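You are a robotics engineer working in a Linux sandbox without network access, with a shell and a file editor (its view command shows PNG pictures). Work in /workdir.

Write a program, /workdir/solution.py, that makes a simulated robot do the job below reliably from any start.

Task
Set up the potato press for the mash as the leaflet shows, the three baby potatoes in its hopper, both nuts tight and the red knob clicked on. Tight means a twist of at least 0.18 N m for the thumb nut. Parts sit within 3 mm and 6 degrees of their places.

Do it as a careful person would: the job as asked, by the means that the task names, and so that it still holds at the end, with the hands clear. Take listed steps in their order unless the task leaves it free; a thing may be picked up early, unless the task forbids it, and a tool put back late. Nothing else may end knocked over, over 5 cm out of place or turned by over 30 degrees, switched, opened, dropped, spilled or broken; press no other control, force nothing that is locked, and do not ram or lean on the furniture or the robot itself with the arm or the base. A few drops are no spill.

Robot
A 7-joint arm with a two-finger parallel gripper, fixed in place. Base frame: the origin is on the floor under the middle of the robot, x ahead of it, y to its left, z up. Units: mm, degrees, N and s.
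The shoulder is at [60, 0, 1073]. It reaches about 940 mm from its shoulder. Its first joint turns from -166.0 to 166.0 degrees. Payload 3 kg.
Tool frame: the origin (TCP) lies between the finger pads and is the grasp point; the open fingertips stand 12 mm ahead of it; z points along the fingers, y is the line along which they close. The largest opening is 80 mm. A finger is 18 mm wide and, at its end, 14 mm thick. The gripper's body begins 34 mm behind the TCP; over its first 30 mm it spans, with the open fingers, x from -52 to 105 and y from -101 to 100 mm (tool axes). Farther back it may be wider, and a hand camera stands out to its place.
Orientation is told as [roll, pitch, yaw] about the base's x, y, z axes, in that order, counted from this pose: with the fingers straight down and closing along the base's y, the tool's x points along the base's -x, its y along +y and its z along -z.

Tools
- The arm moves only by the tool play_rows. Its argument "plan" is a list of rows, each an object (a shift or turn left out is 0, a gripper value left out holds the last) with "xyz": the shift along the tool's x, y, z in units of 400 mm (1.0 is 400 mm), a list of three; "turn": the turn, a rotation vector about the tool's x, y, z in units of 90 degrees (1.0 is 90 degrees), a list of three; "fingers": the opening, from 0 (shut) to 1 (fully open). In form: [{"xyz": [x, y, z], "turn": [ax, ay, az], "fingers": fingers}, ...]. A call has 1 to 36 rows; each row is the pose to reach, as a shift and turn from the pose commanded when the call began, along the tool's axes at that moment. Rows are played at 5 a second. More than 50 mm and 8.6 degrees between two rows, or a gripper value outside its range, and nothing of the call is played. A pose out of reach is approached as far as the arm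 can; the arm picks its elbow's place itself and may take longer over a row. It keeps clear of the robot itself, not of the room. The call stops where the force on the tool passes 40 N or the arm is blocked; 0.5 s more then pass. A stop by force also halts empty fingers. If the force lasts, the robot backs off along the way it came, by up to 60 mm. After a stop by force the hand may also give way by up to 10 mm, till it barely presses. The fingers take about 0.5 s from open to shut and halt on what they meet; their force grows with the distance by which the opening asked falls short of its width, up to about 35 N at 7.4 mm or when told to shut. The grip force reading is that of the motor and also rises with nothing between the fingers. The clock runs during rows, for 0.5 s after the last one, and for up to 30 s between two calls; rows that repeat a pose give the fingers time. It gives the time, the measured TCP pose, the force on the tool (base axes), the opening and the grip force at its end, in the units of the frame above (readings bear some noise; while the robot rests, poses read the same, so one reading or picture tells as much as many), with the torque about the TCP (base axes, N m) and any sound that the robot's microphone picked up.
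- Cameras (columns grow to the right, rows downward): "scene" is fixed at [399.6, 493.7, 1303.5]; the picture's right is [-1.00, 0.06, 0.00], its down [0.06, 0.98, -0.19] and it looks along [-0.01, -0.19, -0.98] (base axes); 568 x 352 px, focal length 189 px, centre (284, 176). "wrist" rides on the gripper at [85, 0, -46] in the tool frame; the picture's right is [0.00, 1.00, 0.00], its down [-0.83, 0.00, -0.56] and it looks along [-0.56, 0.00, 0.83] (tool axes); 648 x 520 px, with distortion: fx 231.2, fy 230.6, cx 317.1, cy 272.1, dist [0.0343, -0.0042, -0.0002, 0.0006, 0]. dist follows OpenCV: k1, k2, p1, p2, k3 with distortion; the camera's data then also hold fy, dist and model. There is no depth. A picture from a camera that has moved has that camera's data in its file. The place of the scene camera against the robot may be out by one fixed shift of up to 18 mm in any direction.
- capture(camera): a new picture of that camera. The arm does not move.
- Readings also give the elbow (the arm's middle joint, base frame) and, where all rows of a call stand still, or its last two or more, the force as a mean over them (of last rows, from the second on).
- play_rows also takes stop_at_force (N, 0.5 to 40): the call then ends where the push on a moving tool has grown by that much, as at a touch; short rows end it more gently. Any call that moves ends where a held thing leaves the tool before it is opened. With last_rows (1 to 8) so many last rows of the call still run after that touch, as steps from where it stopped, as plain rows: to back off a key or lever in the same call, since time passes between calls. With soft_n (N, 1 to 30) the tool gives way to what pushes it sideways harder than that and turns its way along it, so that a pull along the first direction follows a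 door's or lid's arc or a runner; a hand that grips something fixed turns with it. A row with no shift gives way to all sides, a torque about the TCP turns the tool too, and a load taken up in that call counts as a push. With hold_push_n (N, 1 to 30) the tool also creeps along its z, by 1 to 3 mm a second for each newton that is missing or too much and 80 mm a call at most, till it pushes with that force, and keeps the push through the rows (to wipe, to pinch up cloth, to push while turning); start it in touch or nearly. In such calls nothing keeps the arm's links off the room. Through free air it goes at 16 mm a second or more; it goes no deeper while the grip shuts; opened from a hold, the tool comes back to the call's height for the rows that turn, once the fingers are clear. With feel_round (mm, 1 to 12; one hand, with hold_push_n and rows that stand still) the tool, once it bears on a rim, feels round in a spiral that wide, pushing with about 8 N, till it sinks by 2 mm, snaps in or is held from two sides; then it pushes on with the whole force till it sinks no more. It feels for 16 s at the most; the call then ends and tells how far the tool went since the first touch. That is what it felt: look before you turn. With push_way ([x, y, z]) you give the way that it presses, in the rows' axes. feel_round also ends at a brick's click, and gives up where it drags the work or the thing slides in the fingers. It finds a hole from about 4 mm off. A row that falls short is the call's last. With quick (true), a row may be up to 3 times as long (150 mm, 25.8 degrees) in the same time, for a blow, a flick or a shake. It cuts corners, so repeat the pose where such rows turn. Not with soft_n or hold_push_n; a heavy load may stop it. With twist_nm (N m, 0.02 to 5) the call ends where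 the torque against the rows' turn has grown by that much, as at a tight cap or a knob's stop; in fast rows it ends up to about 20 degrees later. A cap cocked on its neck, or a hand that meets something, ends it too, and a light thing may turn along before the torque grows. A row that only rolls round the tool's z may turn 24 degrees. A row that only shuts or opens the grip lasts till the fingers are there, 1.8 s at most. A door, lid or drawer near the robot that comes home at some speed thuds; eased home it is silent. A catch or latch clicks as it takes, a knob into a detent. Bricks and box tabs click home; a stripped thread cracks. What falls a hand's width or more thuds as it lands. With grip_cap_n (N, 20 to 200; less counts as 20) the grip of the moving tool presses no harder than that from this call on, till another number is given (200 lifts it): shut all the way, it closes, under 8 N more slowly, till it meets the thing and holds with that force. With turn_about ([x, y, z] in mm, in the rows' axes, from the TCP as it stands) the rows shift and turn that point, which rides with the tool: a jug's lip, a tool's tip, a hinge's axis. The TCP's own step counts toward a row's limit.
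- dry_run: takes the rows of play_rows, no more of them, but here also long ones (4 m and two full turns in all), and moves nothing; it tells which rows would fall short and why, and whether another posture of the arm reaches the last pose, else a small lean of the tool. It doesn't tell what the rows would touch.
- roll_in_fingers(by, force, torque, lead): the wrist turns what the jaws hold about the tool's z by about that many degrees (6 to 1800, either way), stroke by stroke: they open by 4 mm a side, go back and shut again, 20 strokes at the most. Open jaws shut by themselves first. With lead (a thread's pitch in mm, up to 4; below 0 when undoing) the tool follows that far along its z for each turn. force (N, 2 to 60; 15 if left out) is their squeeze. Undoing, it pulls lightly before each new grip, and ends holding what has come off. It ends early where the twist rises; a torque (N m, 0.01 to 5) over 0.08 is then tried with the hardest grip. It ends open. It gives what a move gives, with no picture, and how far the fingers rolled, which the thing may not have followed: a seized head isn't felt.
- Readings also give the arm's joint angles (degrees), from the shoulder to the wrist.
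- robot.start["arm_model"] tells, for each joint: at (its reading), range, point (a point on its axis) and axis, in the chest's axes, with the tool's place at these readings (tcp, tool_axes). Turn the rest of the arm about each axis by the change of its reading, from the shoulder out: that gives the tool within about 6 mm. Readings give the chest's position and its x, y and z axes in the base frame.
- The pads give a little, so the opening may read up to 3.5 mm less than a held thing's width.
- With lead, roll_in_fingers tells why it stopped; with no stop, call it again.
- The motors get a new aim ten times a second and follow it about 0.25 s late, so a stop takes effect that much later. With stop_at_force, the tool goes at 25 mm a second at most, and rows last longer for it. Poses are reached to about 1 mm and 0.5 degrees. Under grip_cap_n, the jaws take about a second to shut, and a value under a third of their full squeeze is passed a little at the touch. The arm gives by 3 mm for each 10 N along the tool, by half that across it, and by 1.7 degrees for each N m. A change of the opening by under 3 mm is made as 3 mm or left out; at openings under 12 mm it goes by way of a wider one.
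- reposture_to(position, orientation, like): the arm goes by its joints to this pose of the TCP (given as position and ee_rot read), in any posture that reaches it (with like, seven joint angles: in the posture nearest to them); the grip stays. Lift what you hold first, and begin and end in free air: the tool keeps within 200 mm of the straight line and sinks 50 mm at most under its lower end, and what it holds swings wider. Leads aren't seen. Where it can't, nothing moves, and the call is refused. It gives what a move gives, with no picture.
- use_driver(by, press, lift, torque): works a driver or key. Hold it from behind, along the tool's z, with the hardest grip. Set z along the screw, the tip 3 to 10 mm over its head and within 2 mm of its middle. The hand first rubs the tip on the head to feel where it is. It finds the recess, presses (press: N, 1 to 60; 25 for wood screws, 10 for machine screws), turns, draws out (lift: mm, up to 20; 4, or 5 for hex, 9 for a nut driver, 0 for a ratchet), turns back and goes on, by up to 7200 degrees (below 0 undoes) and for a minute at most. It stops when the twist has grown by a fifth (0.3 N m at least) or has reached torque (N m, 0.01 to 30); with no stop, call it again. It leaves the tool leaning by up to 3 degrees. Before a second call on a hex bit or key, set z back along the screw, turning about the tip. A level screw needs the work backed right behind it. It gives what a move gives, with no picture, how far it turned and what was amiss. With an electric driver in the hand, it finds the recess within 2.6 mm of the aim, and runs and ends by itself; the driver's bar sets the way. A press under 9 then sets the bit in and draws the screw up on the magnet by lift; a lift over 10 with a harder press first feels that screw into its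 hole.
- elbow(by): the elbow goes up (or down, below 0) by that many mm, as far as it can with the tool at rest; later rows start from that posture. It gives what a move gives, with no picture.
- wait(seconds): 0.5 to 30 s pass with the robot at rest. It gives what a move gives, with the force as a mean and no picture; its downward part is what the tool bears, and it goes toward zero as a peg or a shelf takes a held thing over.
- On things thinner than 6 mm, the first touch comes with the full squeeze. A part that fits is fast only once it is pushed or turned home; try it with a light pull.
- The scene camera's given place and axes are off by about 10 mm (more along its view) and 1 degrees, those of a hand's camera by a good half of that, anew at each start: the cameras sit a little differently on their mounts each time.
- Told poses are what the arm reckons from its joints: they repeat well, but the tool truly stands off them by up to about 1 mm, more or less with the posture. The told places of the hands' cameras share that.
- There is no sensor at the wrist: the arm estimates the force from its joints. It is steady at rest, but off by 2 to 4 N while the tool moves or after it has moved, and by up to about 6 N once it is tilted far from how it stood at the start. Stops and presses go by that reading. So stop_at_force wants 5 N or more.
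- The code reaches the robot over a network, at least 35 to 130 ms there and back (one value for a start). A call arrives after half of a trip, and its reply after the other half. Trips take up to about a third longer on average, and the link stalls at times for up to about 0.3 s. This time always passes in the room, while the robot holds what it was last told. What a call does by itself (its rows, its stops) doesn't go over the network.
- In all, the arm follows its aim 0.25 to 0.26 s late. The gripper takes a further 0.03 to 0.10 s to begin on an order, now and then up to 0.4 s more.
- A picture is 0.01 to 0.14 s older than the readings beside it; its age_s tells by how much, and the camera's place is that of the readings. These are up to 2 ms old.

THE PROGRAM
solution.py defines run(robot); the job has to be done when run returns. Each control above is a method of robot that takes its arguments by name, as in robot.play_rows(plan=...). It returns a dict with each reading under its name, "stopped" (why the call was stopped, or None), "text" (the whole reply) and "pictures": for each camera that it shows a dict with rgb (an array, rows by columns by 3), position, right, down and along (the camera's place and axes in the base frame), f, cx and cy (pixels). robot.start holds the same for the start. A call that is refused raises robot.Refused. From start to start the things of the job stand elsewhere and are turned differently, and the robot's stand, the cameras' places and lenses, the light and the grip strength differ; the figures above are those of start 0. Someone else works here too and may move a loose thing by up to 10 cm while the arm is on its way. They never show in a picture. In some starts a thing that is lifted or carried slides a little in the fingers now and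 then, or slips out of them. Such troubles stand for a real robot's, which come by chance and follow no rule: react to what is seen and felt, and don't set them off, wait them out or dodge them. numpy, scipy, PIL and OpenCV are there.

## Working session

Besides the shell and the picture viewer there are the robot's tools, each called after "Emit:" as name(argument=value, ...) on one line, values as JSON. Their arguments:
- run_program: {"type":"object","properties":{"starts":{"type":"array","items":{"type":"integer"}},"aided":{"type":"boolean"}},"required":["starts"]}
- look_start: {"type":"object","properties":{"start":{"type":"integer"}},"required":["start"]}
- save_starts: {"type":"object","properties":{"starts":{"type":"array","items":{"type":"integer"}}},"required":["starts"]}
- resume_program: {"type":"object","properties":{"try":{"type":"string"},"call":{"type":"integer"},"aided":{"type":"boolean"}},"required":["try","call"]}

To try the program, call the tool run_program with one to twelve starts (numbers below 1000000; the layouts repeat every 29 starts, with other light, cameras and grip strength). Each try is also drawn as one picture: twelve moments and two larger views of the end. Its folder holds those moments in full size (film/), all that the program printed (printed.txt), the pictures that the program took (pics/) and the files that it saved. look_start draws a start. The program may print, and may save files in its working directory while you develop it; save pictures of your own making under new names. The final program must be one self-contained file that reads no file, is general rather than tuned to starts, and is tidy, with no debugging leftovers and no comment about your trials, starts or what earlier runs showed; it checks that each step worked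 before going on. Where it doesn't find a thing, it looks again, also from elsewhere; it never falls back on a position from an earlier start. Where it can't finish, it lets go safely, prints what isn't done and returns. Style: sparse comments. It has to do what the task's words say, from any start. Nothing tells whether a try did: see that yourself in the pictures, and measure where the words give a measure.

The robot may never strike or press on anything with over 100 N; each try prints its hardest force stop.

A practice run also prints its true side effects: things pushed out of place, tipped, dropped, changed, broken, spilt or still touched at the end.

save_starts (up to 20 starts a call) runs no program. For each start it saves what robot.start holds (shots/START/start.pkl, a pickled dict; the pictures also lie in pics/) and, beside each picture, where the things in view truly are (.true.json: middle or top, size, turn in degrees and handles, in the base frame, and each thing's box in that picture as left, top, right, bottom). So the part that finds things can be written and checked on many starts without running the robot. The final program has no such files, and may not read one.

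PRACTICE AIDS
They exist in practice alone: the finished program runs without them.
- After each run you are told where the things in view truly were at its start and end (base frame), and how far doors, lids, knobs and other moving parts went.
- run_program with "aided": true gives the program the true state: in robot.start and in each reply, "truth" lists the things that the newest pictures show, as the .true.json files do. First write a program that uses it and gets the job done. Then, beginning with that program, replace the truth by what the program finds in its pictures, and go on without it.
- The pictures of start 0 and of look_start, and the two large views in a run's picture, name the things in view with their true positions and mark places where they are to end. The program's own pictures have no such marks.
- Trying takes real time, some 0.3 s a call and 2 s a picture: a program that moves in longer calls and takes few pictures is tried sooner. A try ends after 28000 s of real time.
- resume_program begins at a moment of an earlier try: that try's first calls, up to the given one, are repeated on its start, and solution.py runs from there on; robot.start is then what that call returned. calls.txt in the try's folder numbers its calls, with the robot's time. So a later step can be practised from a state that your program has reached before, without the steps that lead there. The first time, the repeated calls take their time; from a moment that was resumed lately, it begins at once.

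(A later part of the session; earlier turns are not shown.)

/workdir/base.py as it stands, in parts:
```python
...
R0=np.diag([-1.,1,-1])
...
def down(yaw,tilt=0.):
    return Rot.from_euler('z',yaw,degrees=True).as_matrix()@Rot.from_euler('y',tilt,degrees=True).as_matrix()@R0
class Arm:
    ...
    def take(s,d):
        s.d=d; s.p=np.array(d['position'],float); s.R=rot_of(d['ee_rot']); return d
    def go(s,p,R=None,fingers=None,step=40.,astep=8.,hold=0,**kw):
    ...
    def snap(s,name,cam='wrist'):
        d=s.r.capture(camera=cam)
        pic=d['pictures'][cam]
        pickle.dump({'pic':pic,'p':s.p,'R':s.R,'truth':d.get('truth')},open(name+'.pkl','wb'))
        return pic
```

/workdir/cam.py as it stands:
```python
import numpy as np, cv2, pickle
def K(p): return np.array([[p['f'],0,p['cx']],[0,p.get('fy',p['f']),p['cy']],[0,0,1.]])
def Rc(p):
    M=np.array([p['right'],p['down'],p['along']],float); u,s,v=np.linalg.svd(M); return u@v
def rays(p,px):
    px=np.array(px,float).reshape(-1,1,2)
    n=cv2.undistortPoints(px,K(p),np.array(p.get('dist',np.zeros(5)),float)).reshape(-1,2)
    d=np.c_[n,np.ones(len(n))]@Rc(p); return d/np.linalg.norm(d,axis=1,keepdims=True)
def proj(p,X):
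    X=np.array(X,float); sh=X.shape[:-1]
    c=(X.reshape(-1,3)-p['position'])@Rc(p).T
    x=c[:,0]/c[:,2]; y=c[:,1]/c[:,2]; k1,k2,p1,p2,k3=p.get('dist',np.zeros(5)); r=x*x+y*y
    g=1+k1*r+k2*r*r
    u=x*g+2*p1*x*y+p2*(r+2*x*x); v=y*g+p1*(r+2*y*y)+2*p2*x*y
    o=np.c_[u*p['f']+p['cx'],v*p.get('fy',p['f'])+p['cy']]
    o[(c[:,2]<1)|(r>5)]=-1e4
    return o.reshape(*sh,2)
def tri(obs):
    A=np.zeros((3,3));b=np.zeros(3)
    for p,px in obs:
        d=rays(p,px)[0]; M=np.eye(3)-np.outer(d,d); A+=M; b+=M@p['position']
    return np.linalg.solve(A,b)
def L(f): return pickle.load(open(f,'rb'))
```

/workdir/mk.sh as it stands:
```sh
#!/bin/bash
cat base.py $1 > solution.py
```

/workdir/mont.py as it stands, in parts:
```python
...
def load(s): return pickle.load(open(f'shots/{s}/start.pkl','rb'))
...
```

View /workdir/v/a.png

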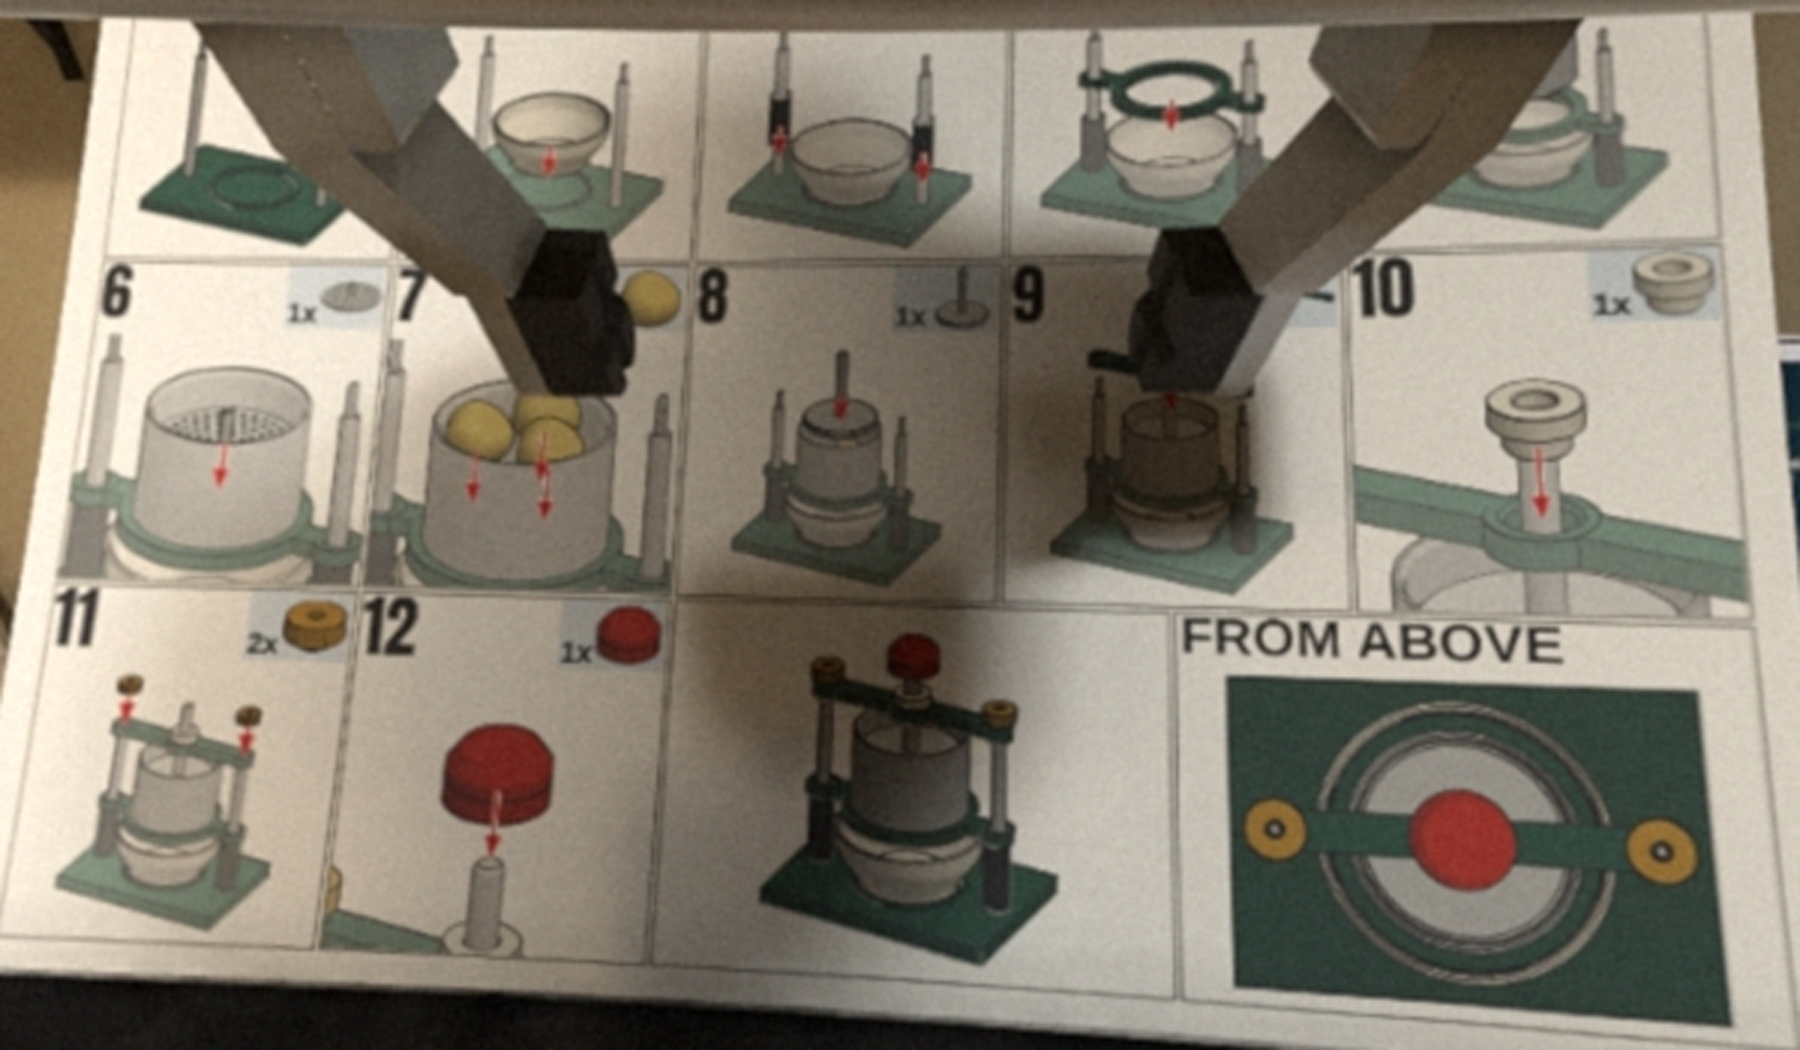

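Emit:
run_program(starts=[0], aided=true)

```text
start 0: the program ran to its end; ended at 86 s after 77 calls; force stops 0; side effects: none; picture: runs/007_start0/film.png
truly, at the start (base frame, mm): catch bowl middle [366.0, 713.0, 815.0], turned -45.0 degrees; black spacer middle [593.0, 253.0, 820.0], turned -45.0 degrees; black spacer middle [574.0, 219.0, 820.0], turned -150.0 degrees; hopper cradle middle [769.0, 324.0, 797.0], turned -45.0 degrees; steel hopper middle [476.0, 610.0, 829.0], turned -45.0 degrees; ricing disc middle [217.0, 674.0, 804.0], turned 2.0 degrees; boiled baby potato middle [307.0, 527.0, 806.0], turned -47.0 degrees; boiled baby potato middle [392.0, 534.0, 806.0], turned 23.0 degrees; boiled baby potato middle [388.0, 471.0, 806.0], turned 92.0 degrees; plunger middle [833.0, 175.0, 838.0], turned -45.0 degrees; cross bar middle [687.0, 255.0, 798.0], turned -45.0 degrees; guide bush middle [706.0, 439.0, 801.0], turned -69.0 degrees; thumb nut middle [718.0, 127.0, 799.0], turned -45.0 degrees; thumb nut middle [817.0, 45.0, 787.0], turned -96.0 degrees; palm knob middle [902.0, 244.0, 805.0], turned -45.0 degrees; press stand middle [564.0, 423.0, 881.0], turned -45.0 degrees
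truly, at the end (base frame, mm): catch bowl middle [366.0, 713.0, 815.0], turned -45.0 degrees; black spacer middle [593.0, 253.0, 820.0], turned -45.0 degrees; black spacer middle [574.0, 219.0, 820.0], turned -150.0 degrees; hopper cradle middle [769.0, 324.0, 797.0], turned -45.0 degrees; steel hopper middle [476.0, 610.0, 829.0], turned -45.0 degrees; ricing disc middle [217.0, 674.0, 804.0], turned 2.0 degrees; boiled baby potato middle [307.0, 527.0, 806.0], turned -47.0 degrees; boiled baby potato middle [392.0, 534.0, 806.0], turned 23.0 degrees; boiled baby potato middle [388.0, 471.0, 806.0], turned 92.0 degrees; plunger middle [833.0, 175.0, 838.0], turned -45.0 degrees; cross bar middle [687.0, 255.0, 798.0], turned -45.0 degrees; guide bush middle [706.0, 439.0, 801.0], turned -69.0 degrees; thumb nut middle [718.0, 127.0, 799.0], turned -45.0 degrees; thumb nut middle [817.0, 45.0, 787.0], turned -96.0 degrees; palm knob middle [902.0, 244.0, 805.0], turned -45.0 degrees; butter wrapper middle [1019.0, 367.0, 811.0], its own corners [[996.0, 373.0, 810.0], [1013.0, 344.0, 811.0], [1041.0, 360.0, 811.0], [1024.0, 390.0, 810.0]], 100% lying open
bowl0 [372. 726. 892.] [370.3, 693.6, 995.6] None ['out of reach, approached as far as the arm can']
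bowl1 [358. 695. 891.] [358.0, 694.8, 891.7] None []
disc0 [223. 700. 849.] [222.9, 700.3, 848.8] None []
disc1 [218. 677. 856.] [218.0, 677.4, 856.6] None []
hop0 [491. 633. 906.] [458.8, 635.9, 994.3] None ['out of reach, approached as far as the arm can']
hop1 [465. 594. 916.] [464.6, 593.6, 916.6] None []
pot0 [376. 530. 868.] [376.3, 529.2, 867.6] None []
stand0 [ 537.  396. 1036.] [535.8, 395.9, 1036.1] None []
stand1 [ 517.  376. 1022.] [517.3, 375.8, 1020.9] None []
stand2 [ 574.  433. 1017.] [574.1, 433.1, 1017.7] None []
stand3 [ 571.  430. 1041.] [570.7, 430.5, 1040.8] None []
spac0 [599. 241. 887.] [598.9, 240.9, 887.9] None []
spac1 [584. 236. 889.] [584.1, 236.1, 889.2] None []
bar0 [704. 263. 868.] [703.8, 262.9, 867.5] None []
bar1 [682. 253. 870.] [682.0, 252.5, 870.4] None []
crad0 [786. 332. 868.] [762.6, 315.5, 1005.2] None ['out of reach, approached as far as the arm can']
crad1 [764. 322. 870.] [763.4, 321.6, 869.6] None []
bush0 [728. 445. 846.] [728.2, 445.2, 846.4] None []
bush1 [716. 442. 850.] [716.9, 441.5, 851.3] None []
plun0 [827. 174. 928.] [827.2, 172.8, 927.9] None []
plun1 [810. 171. 916.] [810.1, 171.1, 915.9] None []
nut0 [745. 132. 843.] [743.0, 130.7, 841.6] None []
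nut1 [724. 128. 850.] [724.5, 128.9, 850.3] None []
knob0 [878. 233. 879.] [877.3, 233.2, 877.9] None []
```

```bash
cd /workdir; cat > show.py <<'E'
import sys,cv2,numpy as np,pickle
# show.py dir scale crop names...
d=sys.argv[1]; sc=float(sys.argv[2]); w,h=map(int,sys.argv[3].split('x')); cols=int(sys.argv[4])
ims=[]
for n in sys.argv[5:]:
    if n.endswith('png'): im=cv2.imread(f'{d}/{n}')
    else: im=pickle.load(open(f'{d}/{n}.pkl','rb'))['pic']['rgb'][...,::-1]
    x0=max(0,317-w//2);y0=max(0,272-h//2)
    im=cv2.resize(np.ascontiguousarray(im[y0:y0+h,x0:x0+w]),None,fx=sc,fy=sc,interpolation=cv2.INTER_CUBIC)
    cv2.putText(im,n,(5,20),0,0.7,(0,255,255),2); ims.append(im)
while len(ims)%cols: ims.append(ims[0]*0)
cv2.imwrite('v/a.png',np.vstack([np.hstack(ims[i:i+cols]) for i in range(0,len(ims),cols)]))
E
python3 show.py runs/007_start0 2 300x260 3 bowl1 disc0 disc1 hop0 hop1 pot0; cp v/a.png v/b.png;  python3 show.py runs/007_start0 1.4 648x520 2 stand0 stand1 stand2 stand3
```

```text
(no output)
```

View /workdir/v/b.png

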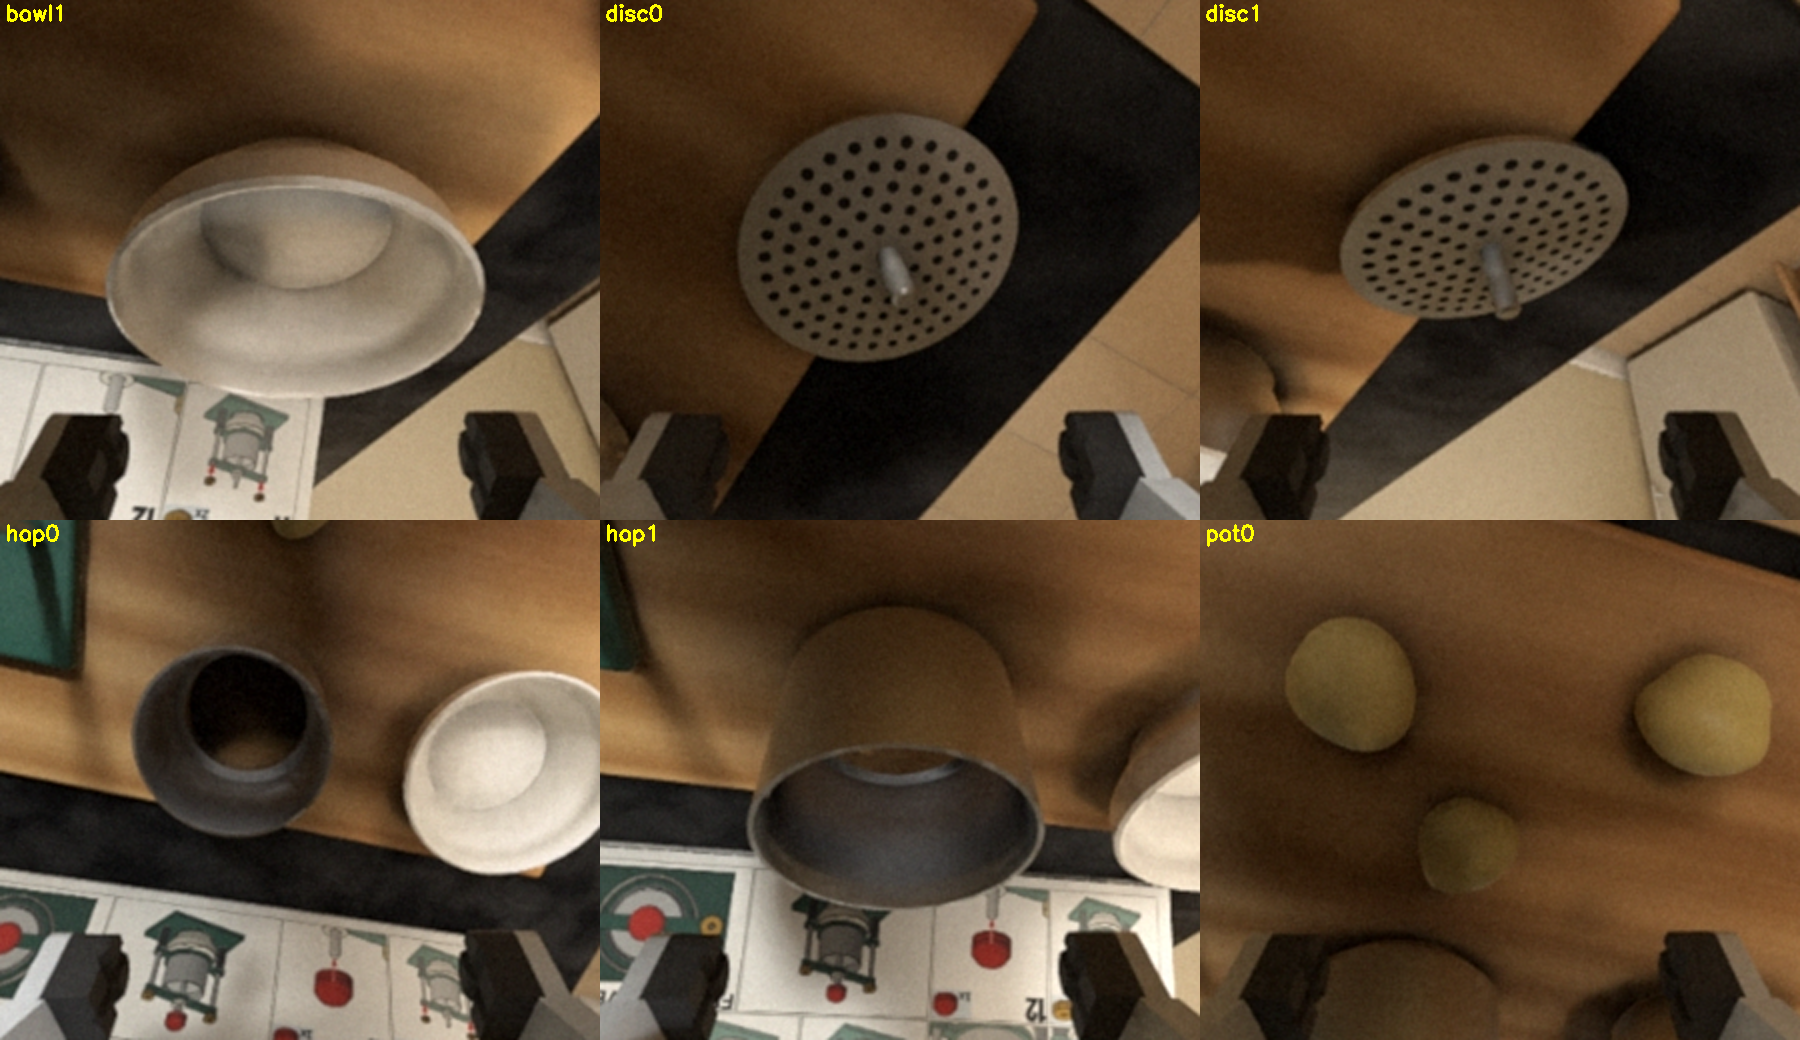

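View /workdir/v/a.png

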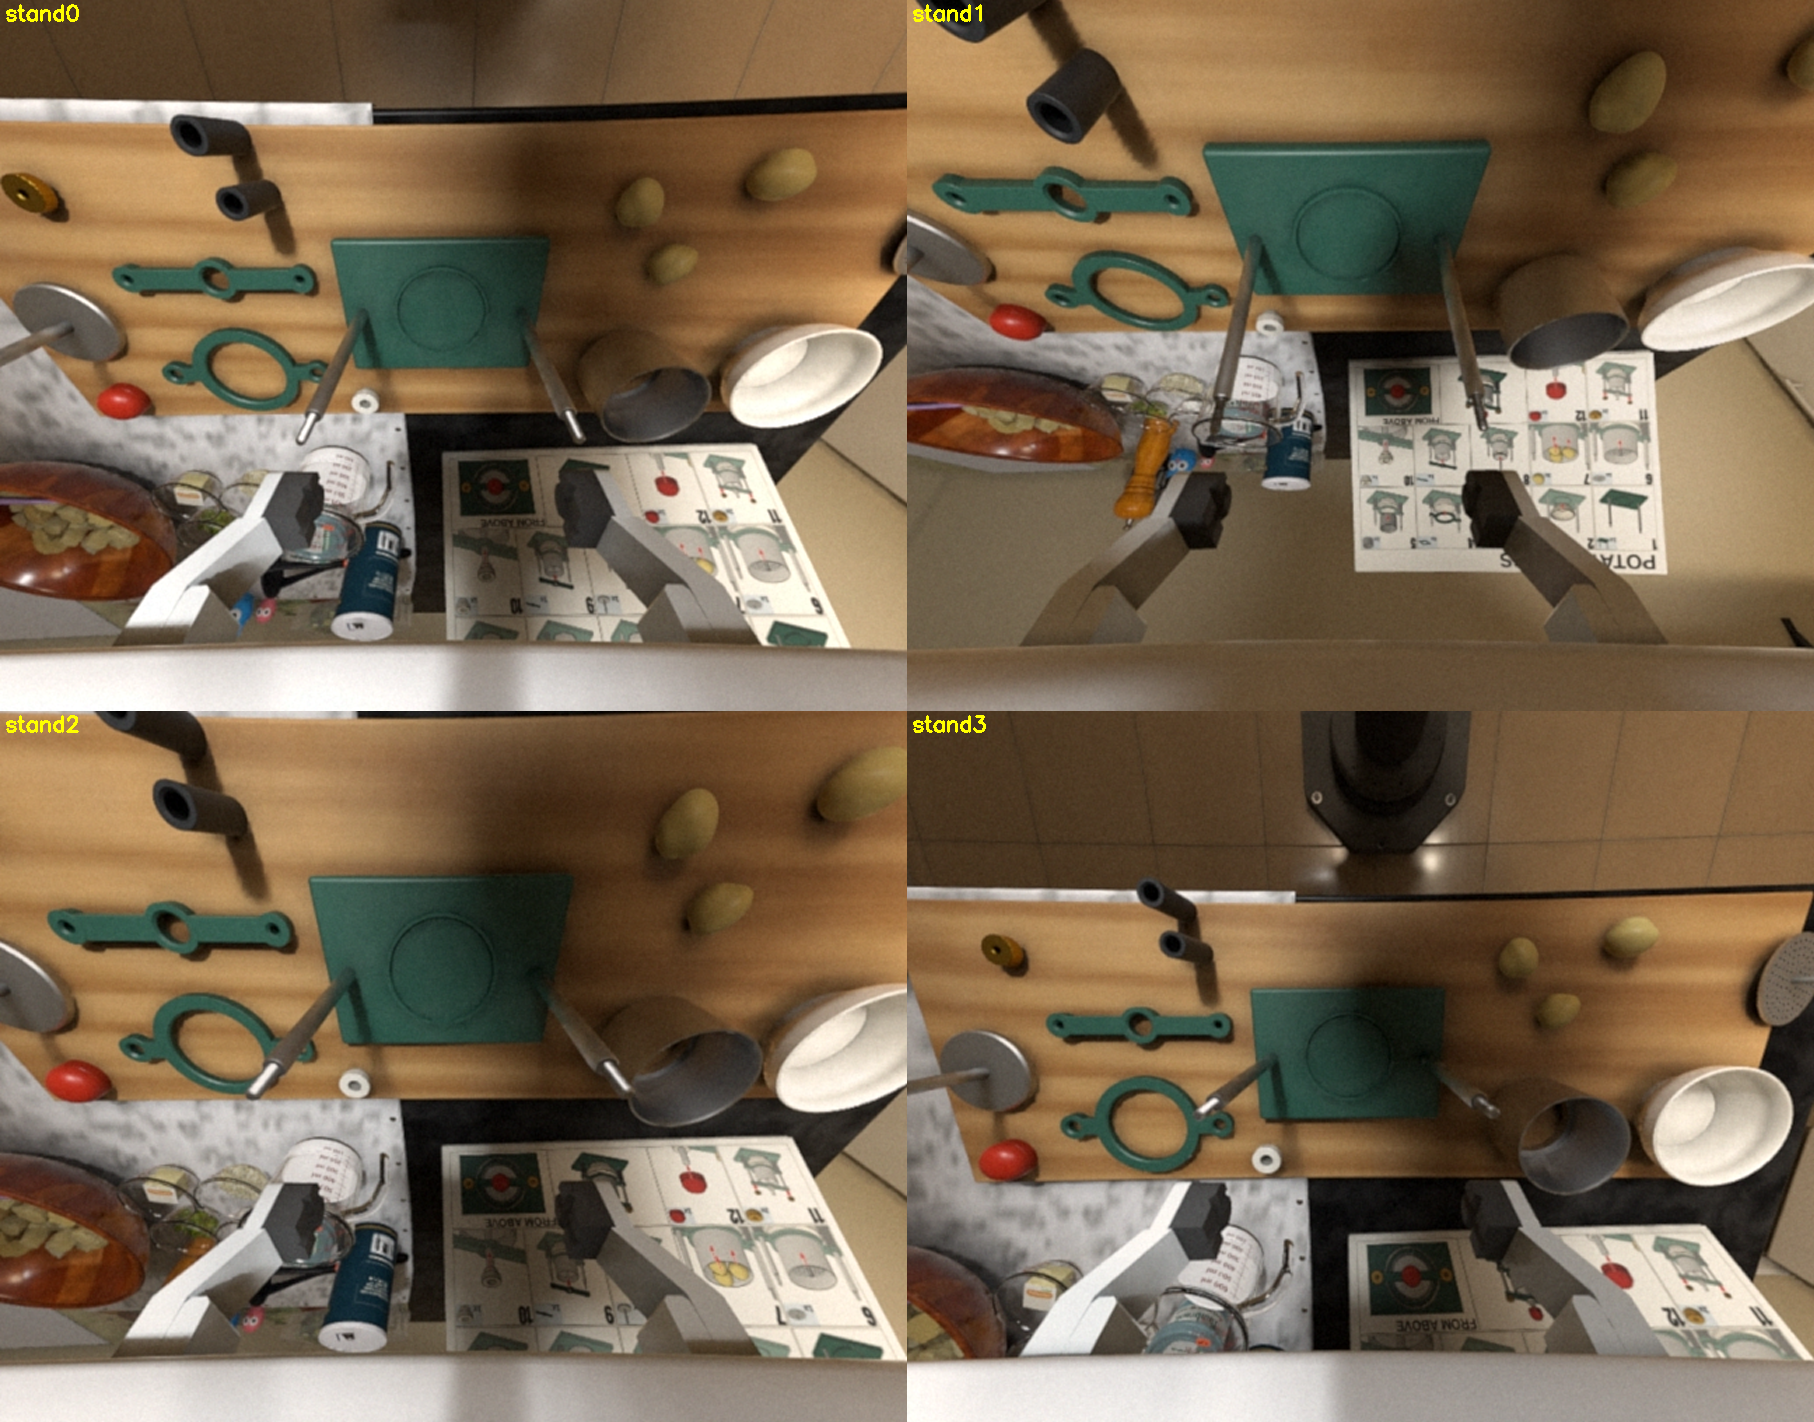

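```bash
cd /workdir; python3 show.py runs/007_start0 4 150x130 3 spac0 spac1 bush0 bush1 nut0 nut1; cp v/a.png v/b.png;  python3 show.py runs/007_start0 2 320x240 3 bar0 bar1 crad1 plun0 plun1 knob0
```

```text
(no output)
```

View /workdir/v/b.png

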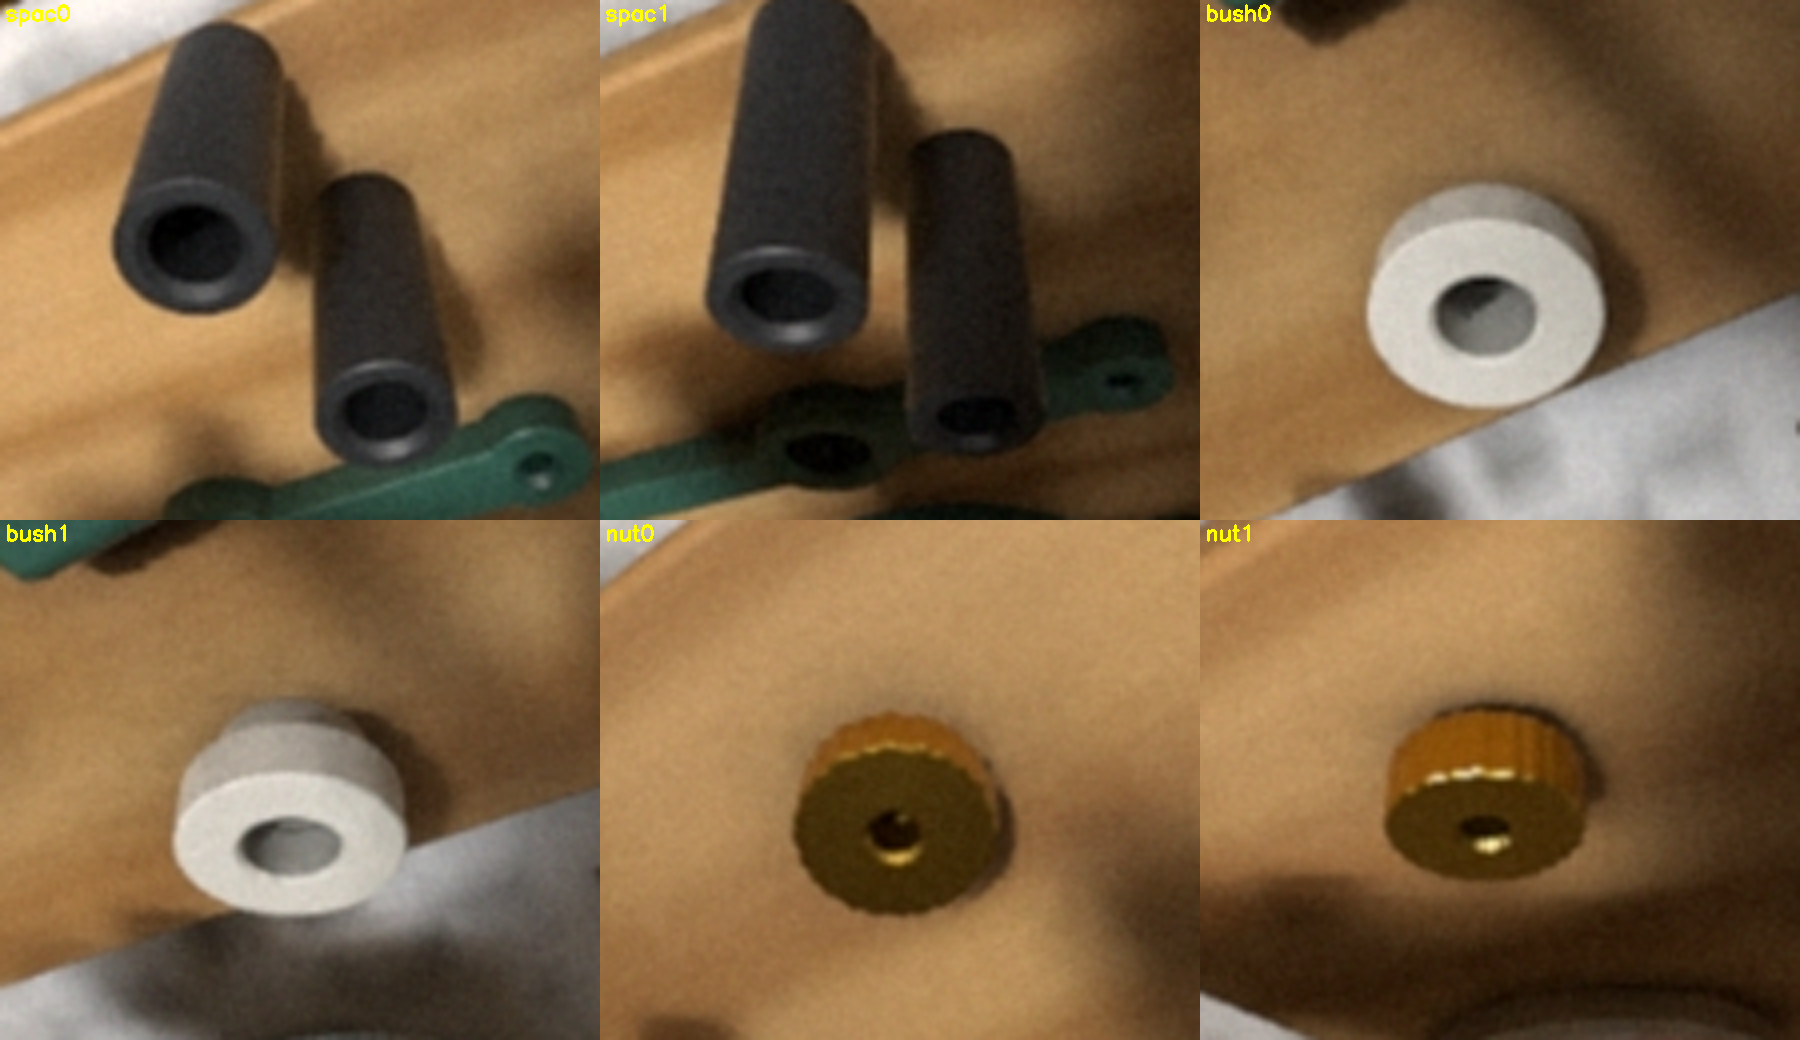

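View /workdir/v/a.png

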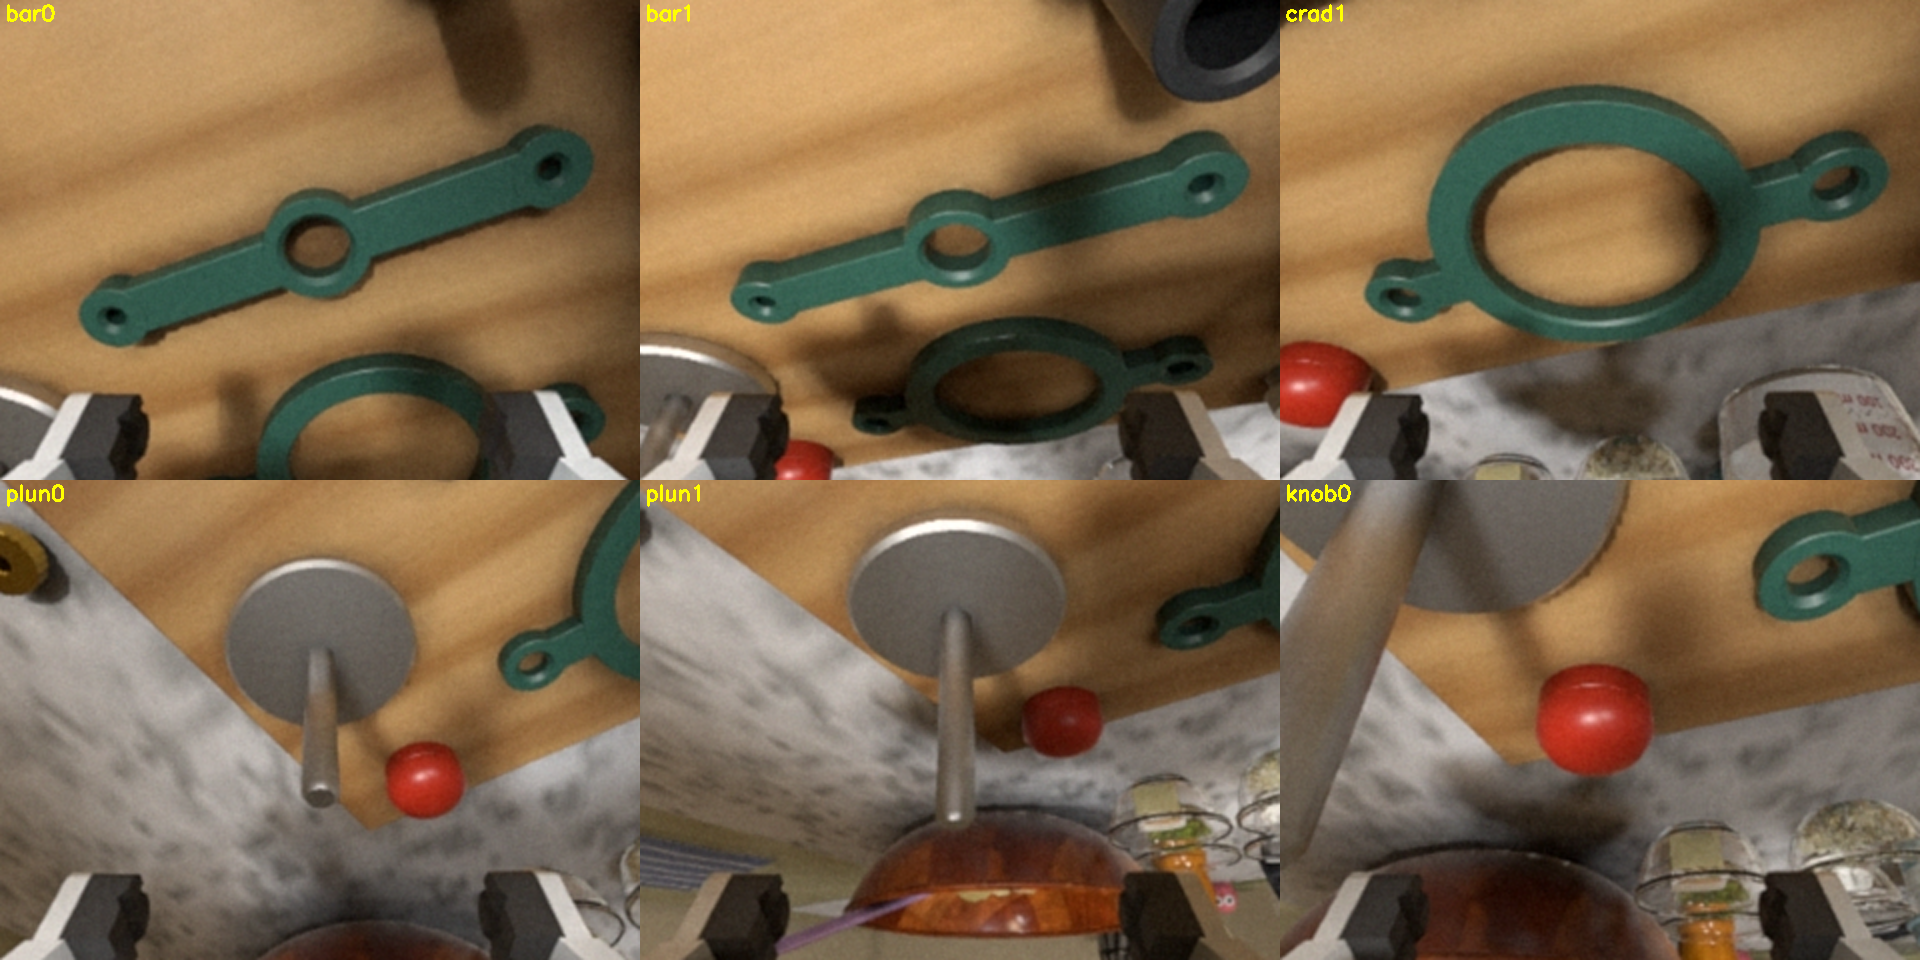

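```bash
cd /workdir; cat > e1.py <<'E'
def run(robot):
    a=Arm(robot)
    i=0
    def rz(R,t): return R@Rot.from_euler('z',t,degrees=True).as_matrix()
    B=down(53,-90)
    d=robot.reposture_to(position=[440,500,1090],orientation=list(Rot.from_matrix(B@R0).as_euler('xyz',degrees=True))); a.take(d)
    for t in (0,-45,-90,-135,-180):
        d=a.go([440,500,1090],rz(B,t),hold=2); print(d['text']); a.snap('h%d'%i,'scene'); i+=1
    a.go(a.p,rz(B,-90))
    for f in (80,60,40,20,0):
        a.go(a.p,rz(B,0),fingers=f,hold=4); a.snap('f%d'%f); a.snap('s%d'%f,'scene')
        print(a.d['opening'])
E
./mk.sh e1.py
```

```text
(no output)
```

Emit:
run_program(starts=[0])

```text
start 0: the program crashed; ended at 0 s after 1 calls; force stops 0; side effects: none; picture: runs/008_start0/film.png
truly, at the start (base frame, mm): catch bowl middle [366.0, 713.0, 815.0], turned -45.0 degrees; black spacer middle [593.0, 253.0, 820.0], turned -45.0 degrees; black spacer middle [574.0, 219.0, 820.0], turned -150.0 degrees; hopper cradle middle [769.0, 324.0, 797.0], turned -45.0 degrees; steel hopper middle [476.0, 610.0, 829.0], turned -45.0 degrees; ricing disc middle [217.0, 674.0, 804.0], turned 2.0 degrees; boiled baby potato middle [307.0, 527.0, 806.0], turned -47.0 degrees; boiled baby potato middle [392.0, 534.0, 806.0], turned 23.0 degrees; boiled baby potato middle [388.0, 471.0, 806.0], turned 92.0 degrees; plunger middle [833.0, 175.0, 838.0], turned -45.0 degrees; cross bar middle [687.0, 255.0, 798.0], turned -45.0 degrees; guide bush middle [706.0, 439.0, 801.0], turned -69.0 degrees; thumb nut middle [718.0, 127.0, 799.0], turned -45.0 degrees; thumb nut middle [817.0, 45.0, 787.0], turned -96.0 degrees; palm knob middle [902.0, 244.0, 805.0], turned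 -45.0 degrees; press stand middle [564.0, 423.0, 881.0], turned -45.0 degrees
truly, at the end (base frame, mm): catch bowl middle [366.0, 713.0, 815.0], turned -45.0 degrees; black spacer middle [593.0, 253.0, 820.0], turned -45.0 degrees; black spacer middle [574.0, 219.0, 820.0], turned -150.0 degrees; hopper cradle middle [769.0, 324.0, 797.0], turned -45.0 degrees; steel hopper middle [476.0, 610.0, 829.0], turned -45.0 degrees; ricing disc middle [217.0, 674.0, 804.0], turned 2.0 degrees; boiled baby potato middle [307.0, 527.0, 806.0], turned -47.0 degrees; boiled baby potato middle [392.0, 534.0, 806.0], turned 23.0 degrees; boiled baby potato middle [388.0, 471.0, 806.0], turned 92.0 degrees; plunger middle [833.0, 175.0, 838.0], turned -45.0 degrees; cross bar middle [687.0, 255.0, 798.0], turned -45.0 degrees; guide bush middle [706.0, 439.0, 801.0], turned -69.0 degrees; thumb nut middle [718.0, 127.0, 799.0], turned -45.0 degrees; thumb nut middle [817.0, 45.0, 787.0], turned -96.0 degrees; palm knob middle [902.0, 244.0, 805.0], turned -45.0 degrees; press stand middle [564.0, 423.0, 881.0], turned -45.0 degrees
<frozen runpy>:88: UserWarning: Gimbal lock detected. Setting third angle to zero since it is not possible to uniquely determine all angles.
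Traceback (most recent call last):
  File "solution.py", line 36, in run
    d=robot.reposture_to(position=[440,500,1090],orientation=list(Rot.from_matrix(B@R0).as_euler('xyz',degrees=True))); a.take(d)
Refused: it found no way there; nothing moved
```

```bash
cd /workdir; cat > e1.py <<'E'
def run(robot):
    a=Arm(robot)
    c=robot.start['pictures']['scene']; T=c['position']+260*c['along']-np.array([0,0,50.]); print(T,c)
    az=np.degrees(np.arctan2(c['along'][1],c['along'][0]))
    for i,t in enumerate((-90,-45,0,45,90,-135,-180)):
        if t==-135: a.go(T,down(az-45))
        d=a.go(T,down(az+t),hold=2); print(d['text'][:200]); a.snap('h%d'%i,'scene')
    a.go(T,down(az-90)); a.go(T,down(az))
    for f in (60,40,20,0):
        a.go(a.p,fingers=f,hold=4); a.snap('f%d'%f); a.snap('s%d'%f,'scene')
        print(a.d['opening'])
E
./mk.sh e1.py
```

```text
(no output)
```

Emit:
run_program(starts=[32], aided=true)

```text
start 32: the program ran to its end; ended at 37 s after 29 calls; force stops 0; side effects: none; picture: runs/009_start32/film.png
truly, at the start (base frame, mm): catch bowl middle [203.0, 820.0, 812.0], turned -53.0 degrees; black spacer middle [590.0, 458.0, 820.0], turned 29.0 degrees; black spacer middle [418.0, 299.0, 820.0], turned 176.0 degrees; hopper cradle middle [663.0, 359.0, 797.0], turned -45.0 degrees; steel hopper middle [370.0, 646.0, 829.0], turned -45.0 degrees; ricing disc middle [102.0, 705.0, 803.0], turned -141.0 degrees; boiled baby potato middle [201.0, 562.0, 806.0], turned -47.0 degrees; boiled baby potato middle [286.0, 569.0, 806.0], turned 23.0 degrees; boiled baby potato middle [282.0, 506.0, 806.0], turned 92.0 degrees; plunger middle [727.0, 211.0, 838.0], turned -45.0 degrees; cross bar middle [581.0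, 291.0, 798.0], turned -45.0 degrees; guide bush middle [475.0, 283.0, 801.0], turned -116.0 degrees; thumb nut middle [759.0, 124.0, 787.0], turned -151.0 degrees; thumb nut middle [723.0, 69.0, 787.0], turned 127.0 degrees; palm knob middle [795.0, 279.0, 805.0], turned -45.0 degrees; press stand middle [458.0, 458.0, 881.0], turned -45.0 degrees
truly, at the end (base frame, mm): catch bowl middle [203.0, 820.0, 812.0], turned -53.0 degrees; black spacer middle [590.0, 458.0, 820.0], turned 29.0 degrees; black spacer middle [418.0, 299.0, 820.0], turned 176.0 degrees; hopper cradle middle [663.0, 359.0, 797.0], turned -45.0 degrees; steel hopper middle [370.0, 646.0, 829.0], turned -45.0 degrees; ricing disc middle [102.0, 705.0, 803.0], turned -141.0 degrees; boiled baby potato middle [201.0, 562.0, 806.0], turned -47.0 degrees; boiled baby potato middle [286.0, 569.0, 806.0], turned 23.0 degrees; boiled baby potato middle [282.0, 506.0, 806.0], turned 92.0 degrees; plunger middle [727.0, 211.0, 838.0], turned -45.0 degrees; cross bar middle [581.0, 291.0, 798.0], turned -45.0 degrees; guide bush middle [475.0, 283.0, 801.0], turned -116.0 degrees; thumb nut middle [759.0, 124.0, 787.0], turned -151.0 degrees; thumb nut middle [723.0, 69.0, 787.0], turned 127.0 degrees; palm knob middle [795.0, 279.0, 805.0], turned -45.0 degrees
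'cy': 176.0, 'age_s': 0.047, 'rgb': array([[[235, 255, 254],
        [231, 254, 251],
        [232, 253, 253],
        ...,
        [ 57,  52,  37],
        [ 58,  54,  38],
        [ 62,  57,  41]],

       [[232, 255, 254],
        [234, 255, 255],
        [233, 255, 255],
        ...,
        [ 56,  51,  35],
        [ 58,  53,  35],
        [ 62,  58,  41]],

       [[230, 254, 254],
        [234, 255, 255],
        [233, 255, 255],
        ...,
        [ 60,  55,  39],
        [ 61,  57,  38],
        [ 61,  56,  41]],

       ...,

       [[ 87,  92,  90],
        [ 83,  88,  85],
        [ 81,  85,  82],
        ...,
        [ 21,  28,  42],
        [ 23,  30,  43],
        [ 24,  32,  43]],

       [[ 86,  92,  90],
        [ 86,  92,  90],
        [ 87,  92,  88],
        ...,
        [ 21,  27,  43],
        [ 23,  29,  43],
        [ 26,  32,  45]],

       [[ 92, 101,  96],
        [ 90,  95,  93],
        [ 88,  93,  92],
        ...,
        [ 19,  27,  40],
        [ 19,  28,  41],
        [ 25,  33,  46]]], shape=(352, 568, 3), dtype=uint8)}
time_s: 4.0
position: [481.0, -228.7, 1212.3]
ee_rot: [-0.1, -0.1, -16.6]
wrist_force: [-0.4, -2.5, -0.2]
mean force: [-0.19, -2.55, 0.11]
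moment: [0.42, -0.1, 0.02]
opening: 79.9
grip_force: 0.0
join
time_s: 6.3
position: [481.3, -227.7, 1212.1]
ee_rot: [0.0, 0.0, 28.3]
wrist_force: [0.7, -2.8, -0.4]
mean force: [0.78, -2.88, -0.39]
moment: [0.38, -0.07, 0.02]
opening: 79.9
grip_force: 0.1
joint a
time_s: 8.6
position: [480.8, -227.9, 1212.1]
ee_rot: [0.1, 0.0, 73.7]
wrist_force: [-0.2, -2.4, -0.6]
mean force: [-0.22, -2.42, -0.51]
moment: [0.32, -0.23, 0.01]
opening: 79.9
grip_force: 0.2
joint
time_s: 10.9
position: [480.6, -228.5, 1212.2]
ee_rot: [0.0, 0.1, 118.4]
wrist_force: [0.0, -2.9, 0.0]
mean force: [-0.01, -2.92, 0.13]
moment: [0.36, -0.32, -0.06]
opening: 79.9
grip_force: 0.0
joint
time_s: 13.2
position: [481.0, -228.1, 1212.2]
ee_rot: [-0.2, 0.1, 163.2]
wrist_force: [-0.7, -3.7, -0.1]
mean force: [-0.7, -3.53, -0.06]
moment: [0.35, -0.16, 0.05]
opening: 79.9
grip_force: 0.1
joi
time_s: 20.7
position: [481.1, -228.4, 1212.3]
ee_rot: [0.1, -0.2, -61.4]
wrist_force: [-0.1, -2.2, -0.7]
mean force: [0.07, -2.06, -0.73]
moment: [0.48, -0.17, 0.05]
opening: 79.9
grip_force: 0.0
joi
time_s: 23.0
position: [481.1, -228.3, 1212.1]
ee_rot: [0.1, -0.3, -106.5]
wrist_force: [-1.0, -3.5, 0.2]
mean force: [-1.02, -3.58, 0.08]
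moment: [0.56, -0.25, 0.11]
opening: 79.9
grip_force: 0.1
joi
59.8
40.1
20.1
0.0
```

```bash
cd /workdir; python3 - <<'E'
from cam import *
ims=[]
for n in ['h0','h2','h4','h1','h6','s20']:
    d=L(f'runs/009_start32/{n}.pkl'); p=d['pic']; im=cv2.resize(np.ascontiguousarray(p['rgb'][:240,134:434,::-1]),None,fx=2.1,fy=2.1,interpolation=cv2.INTER_CUBIC)
    def dr(a,b,c):
        q=proj(p,[d['p']+d['R']@np.array(a),d['p']+d['R']@np.array(b)]); q=((q-[134,0]+.5)*2.1).astype(int); cv2.line(im,tuple(q[0]),tuple(q[1]),c,1)
    if n in('h0','h4'):
        for x in (-52,-32,0,32,85,105): dr([x,0,-34],[x,0,-64],(0,255,0))
        dr([-52,0,-34],[105,0,-34],(0,255,0))
    dr([0,0,0],[0,0,12],(0,0,255))
    ims.append(im)
cv2.imwrite('v/a.png',np.vstack([np.hstack(ims[:3]),np.hstack(ims[3:])]))
E
```

```text
(no output)
```

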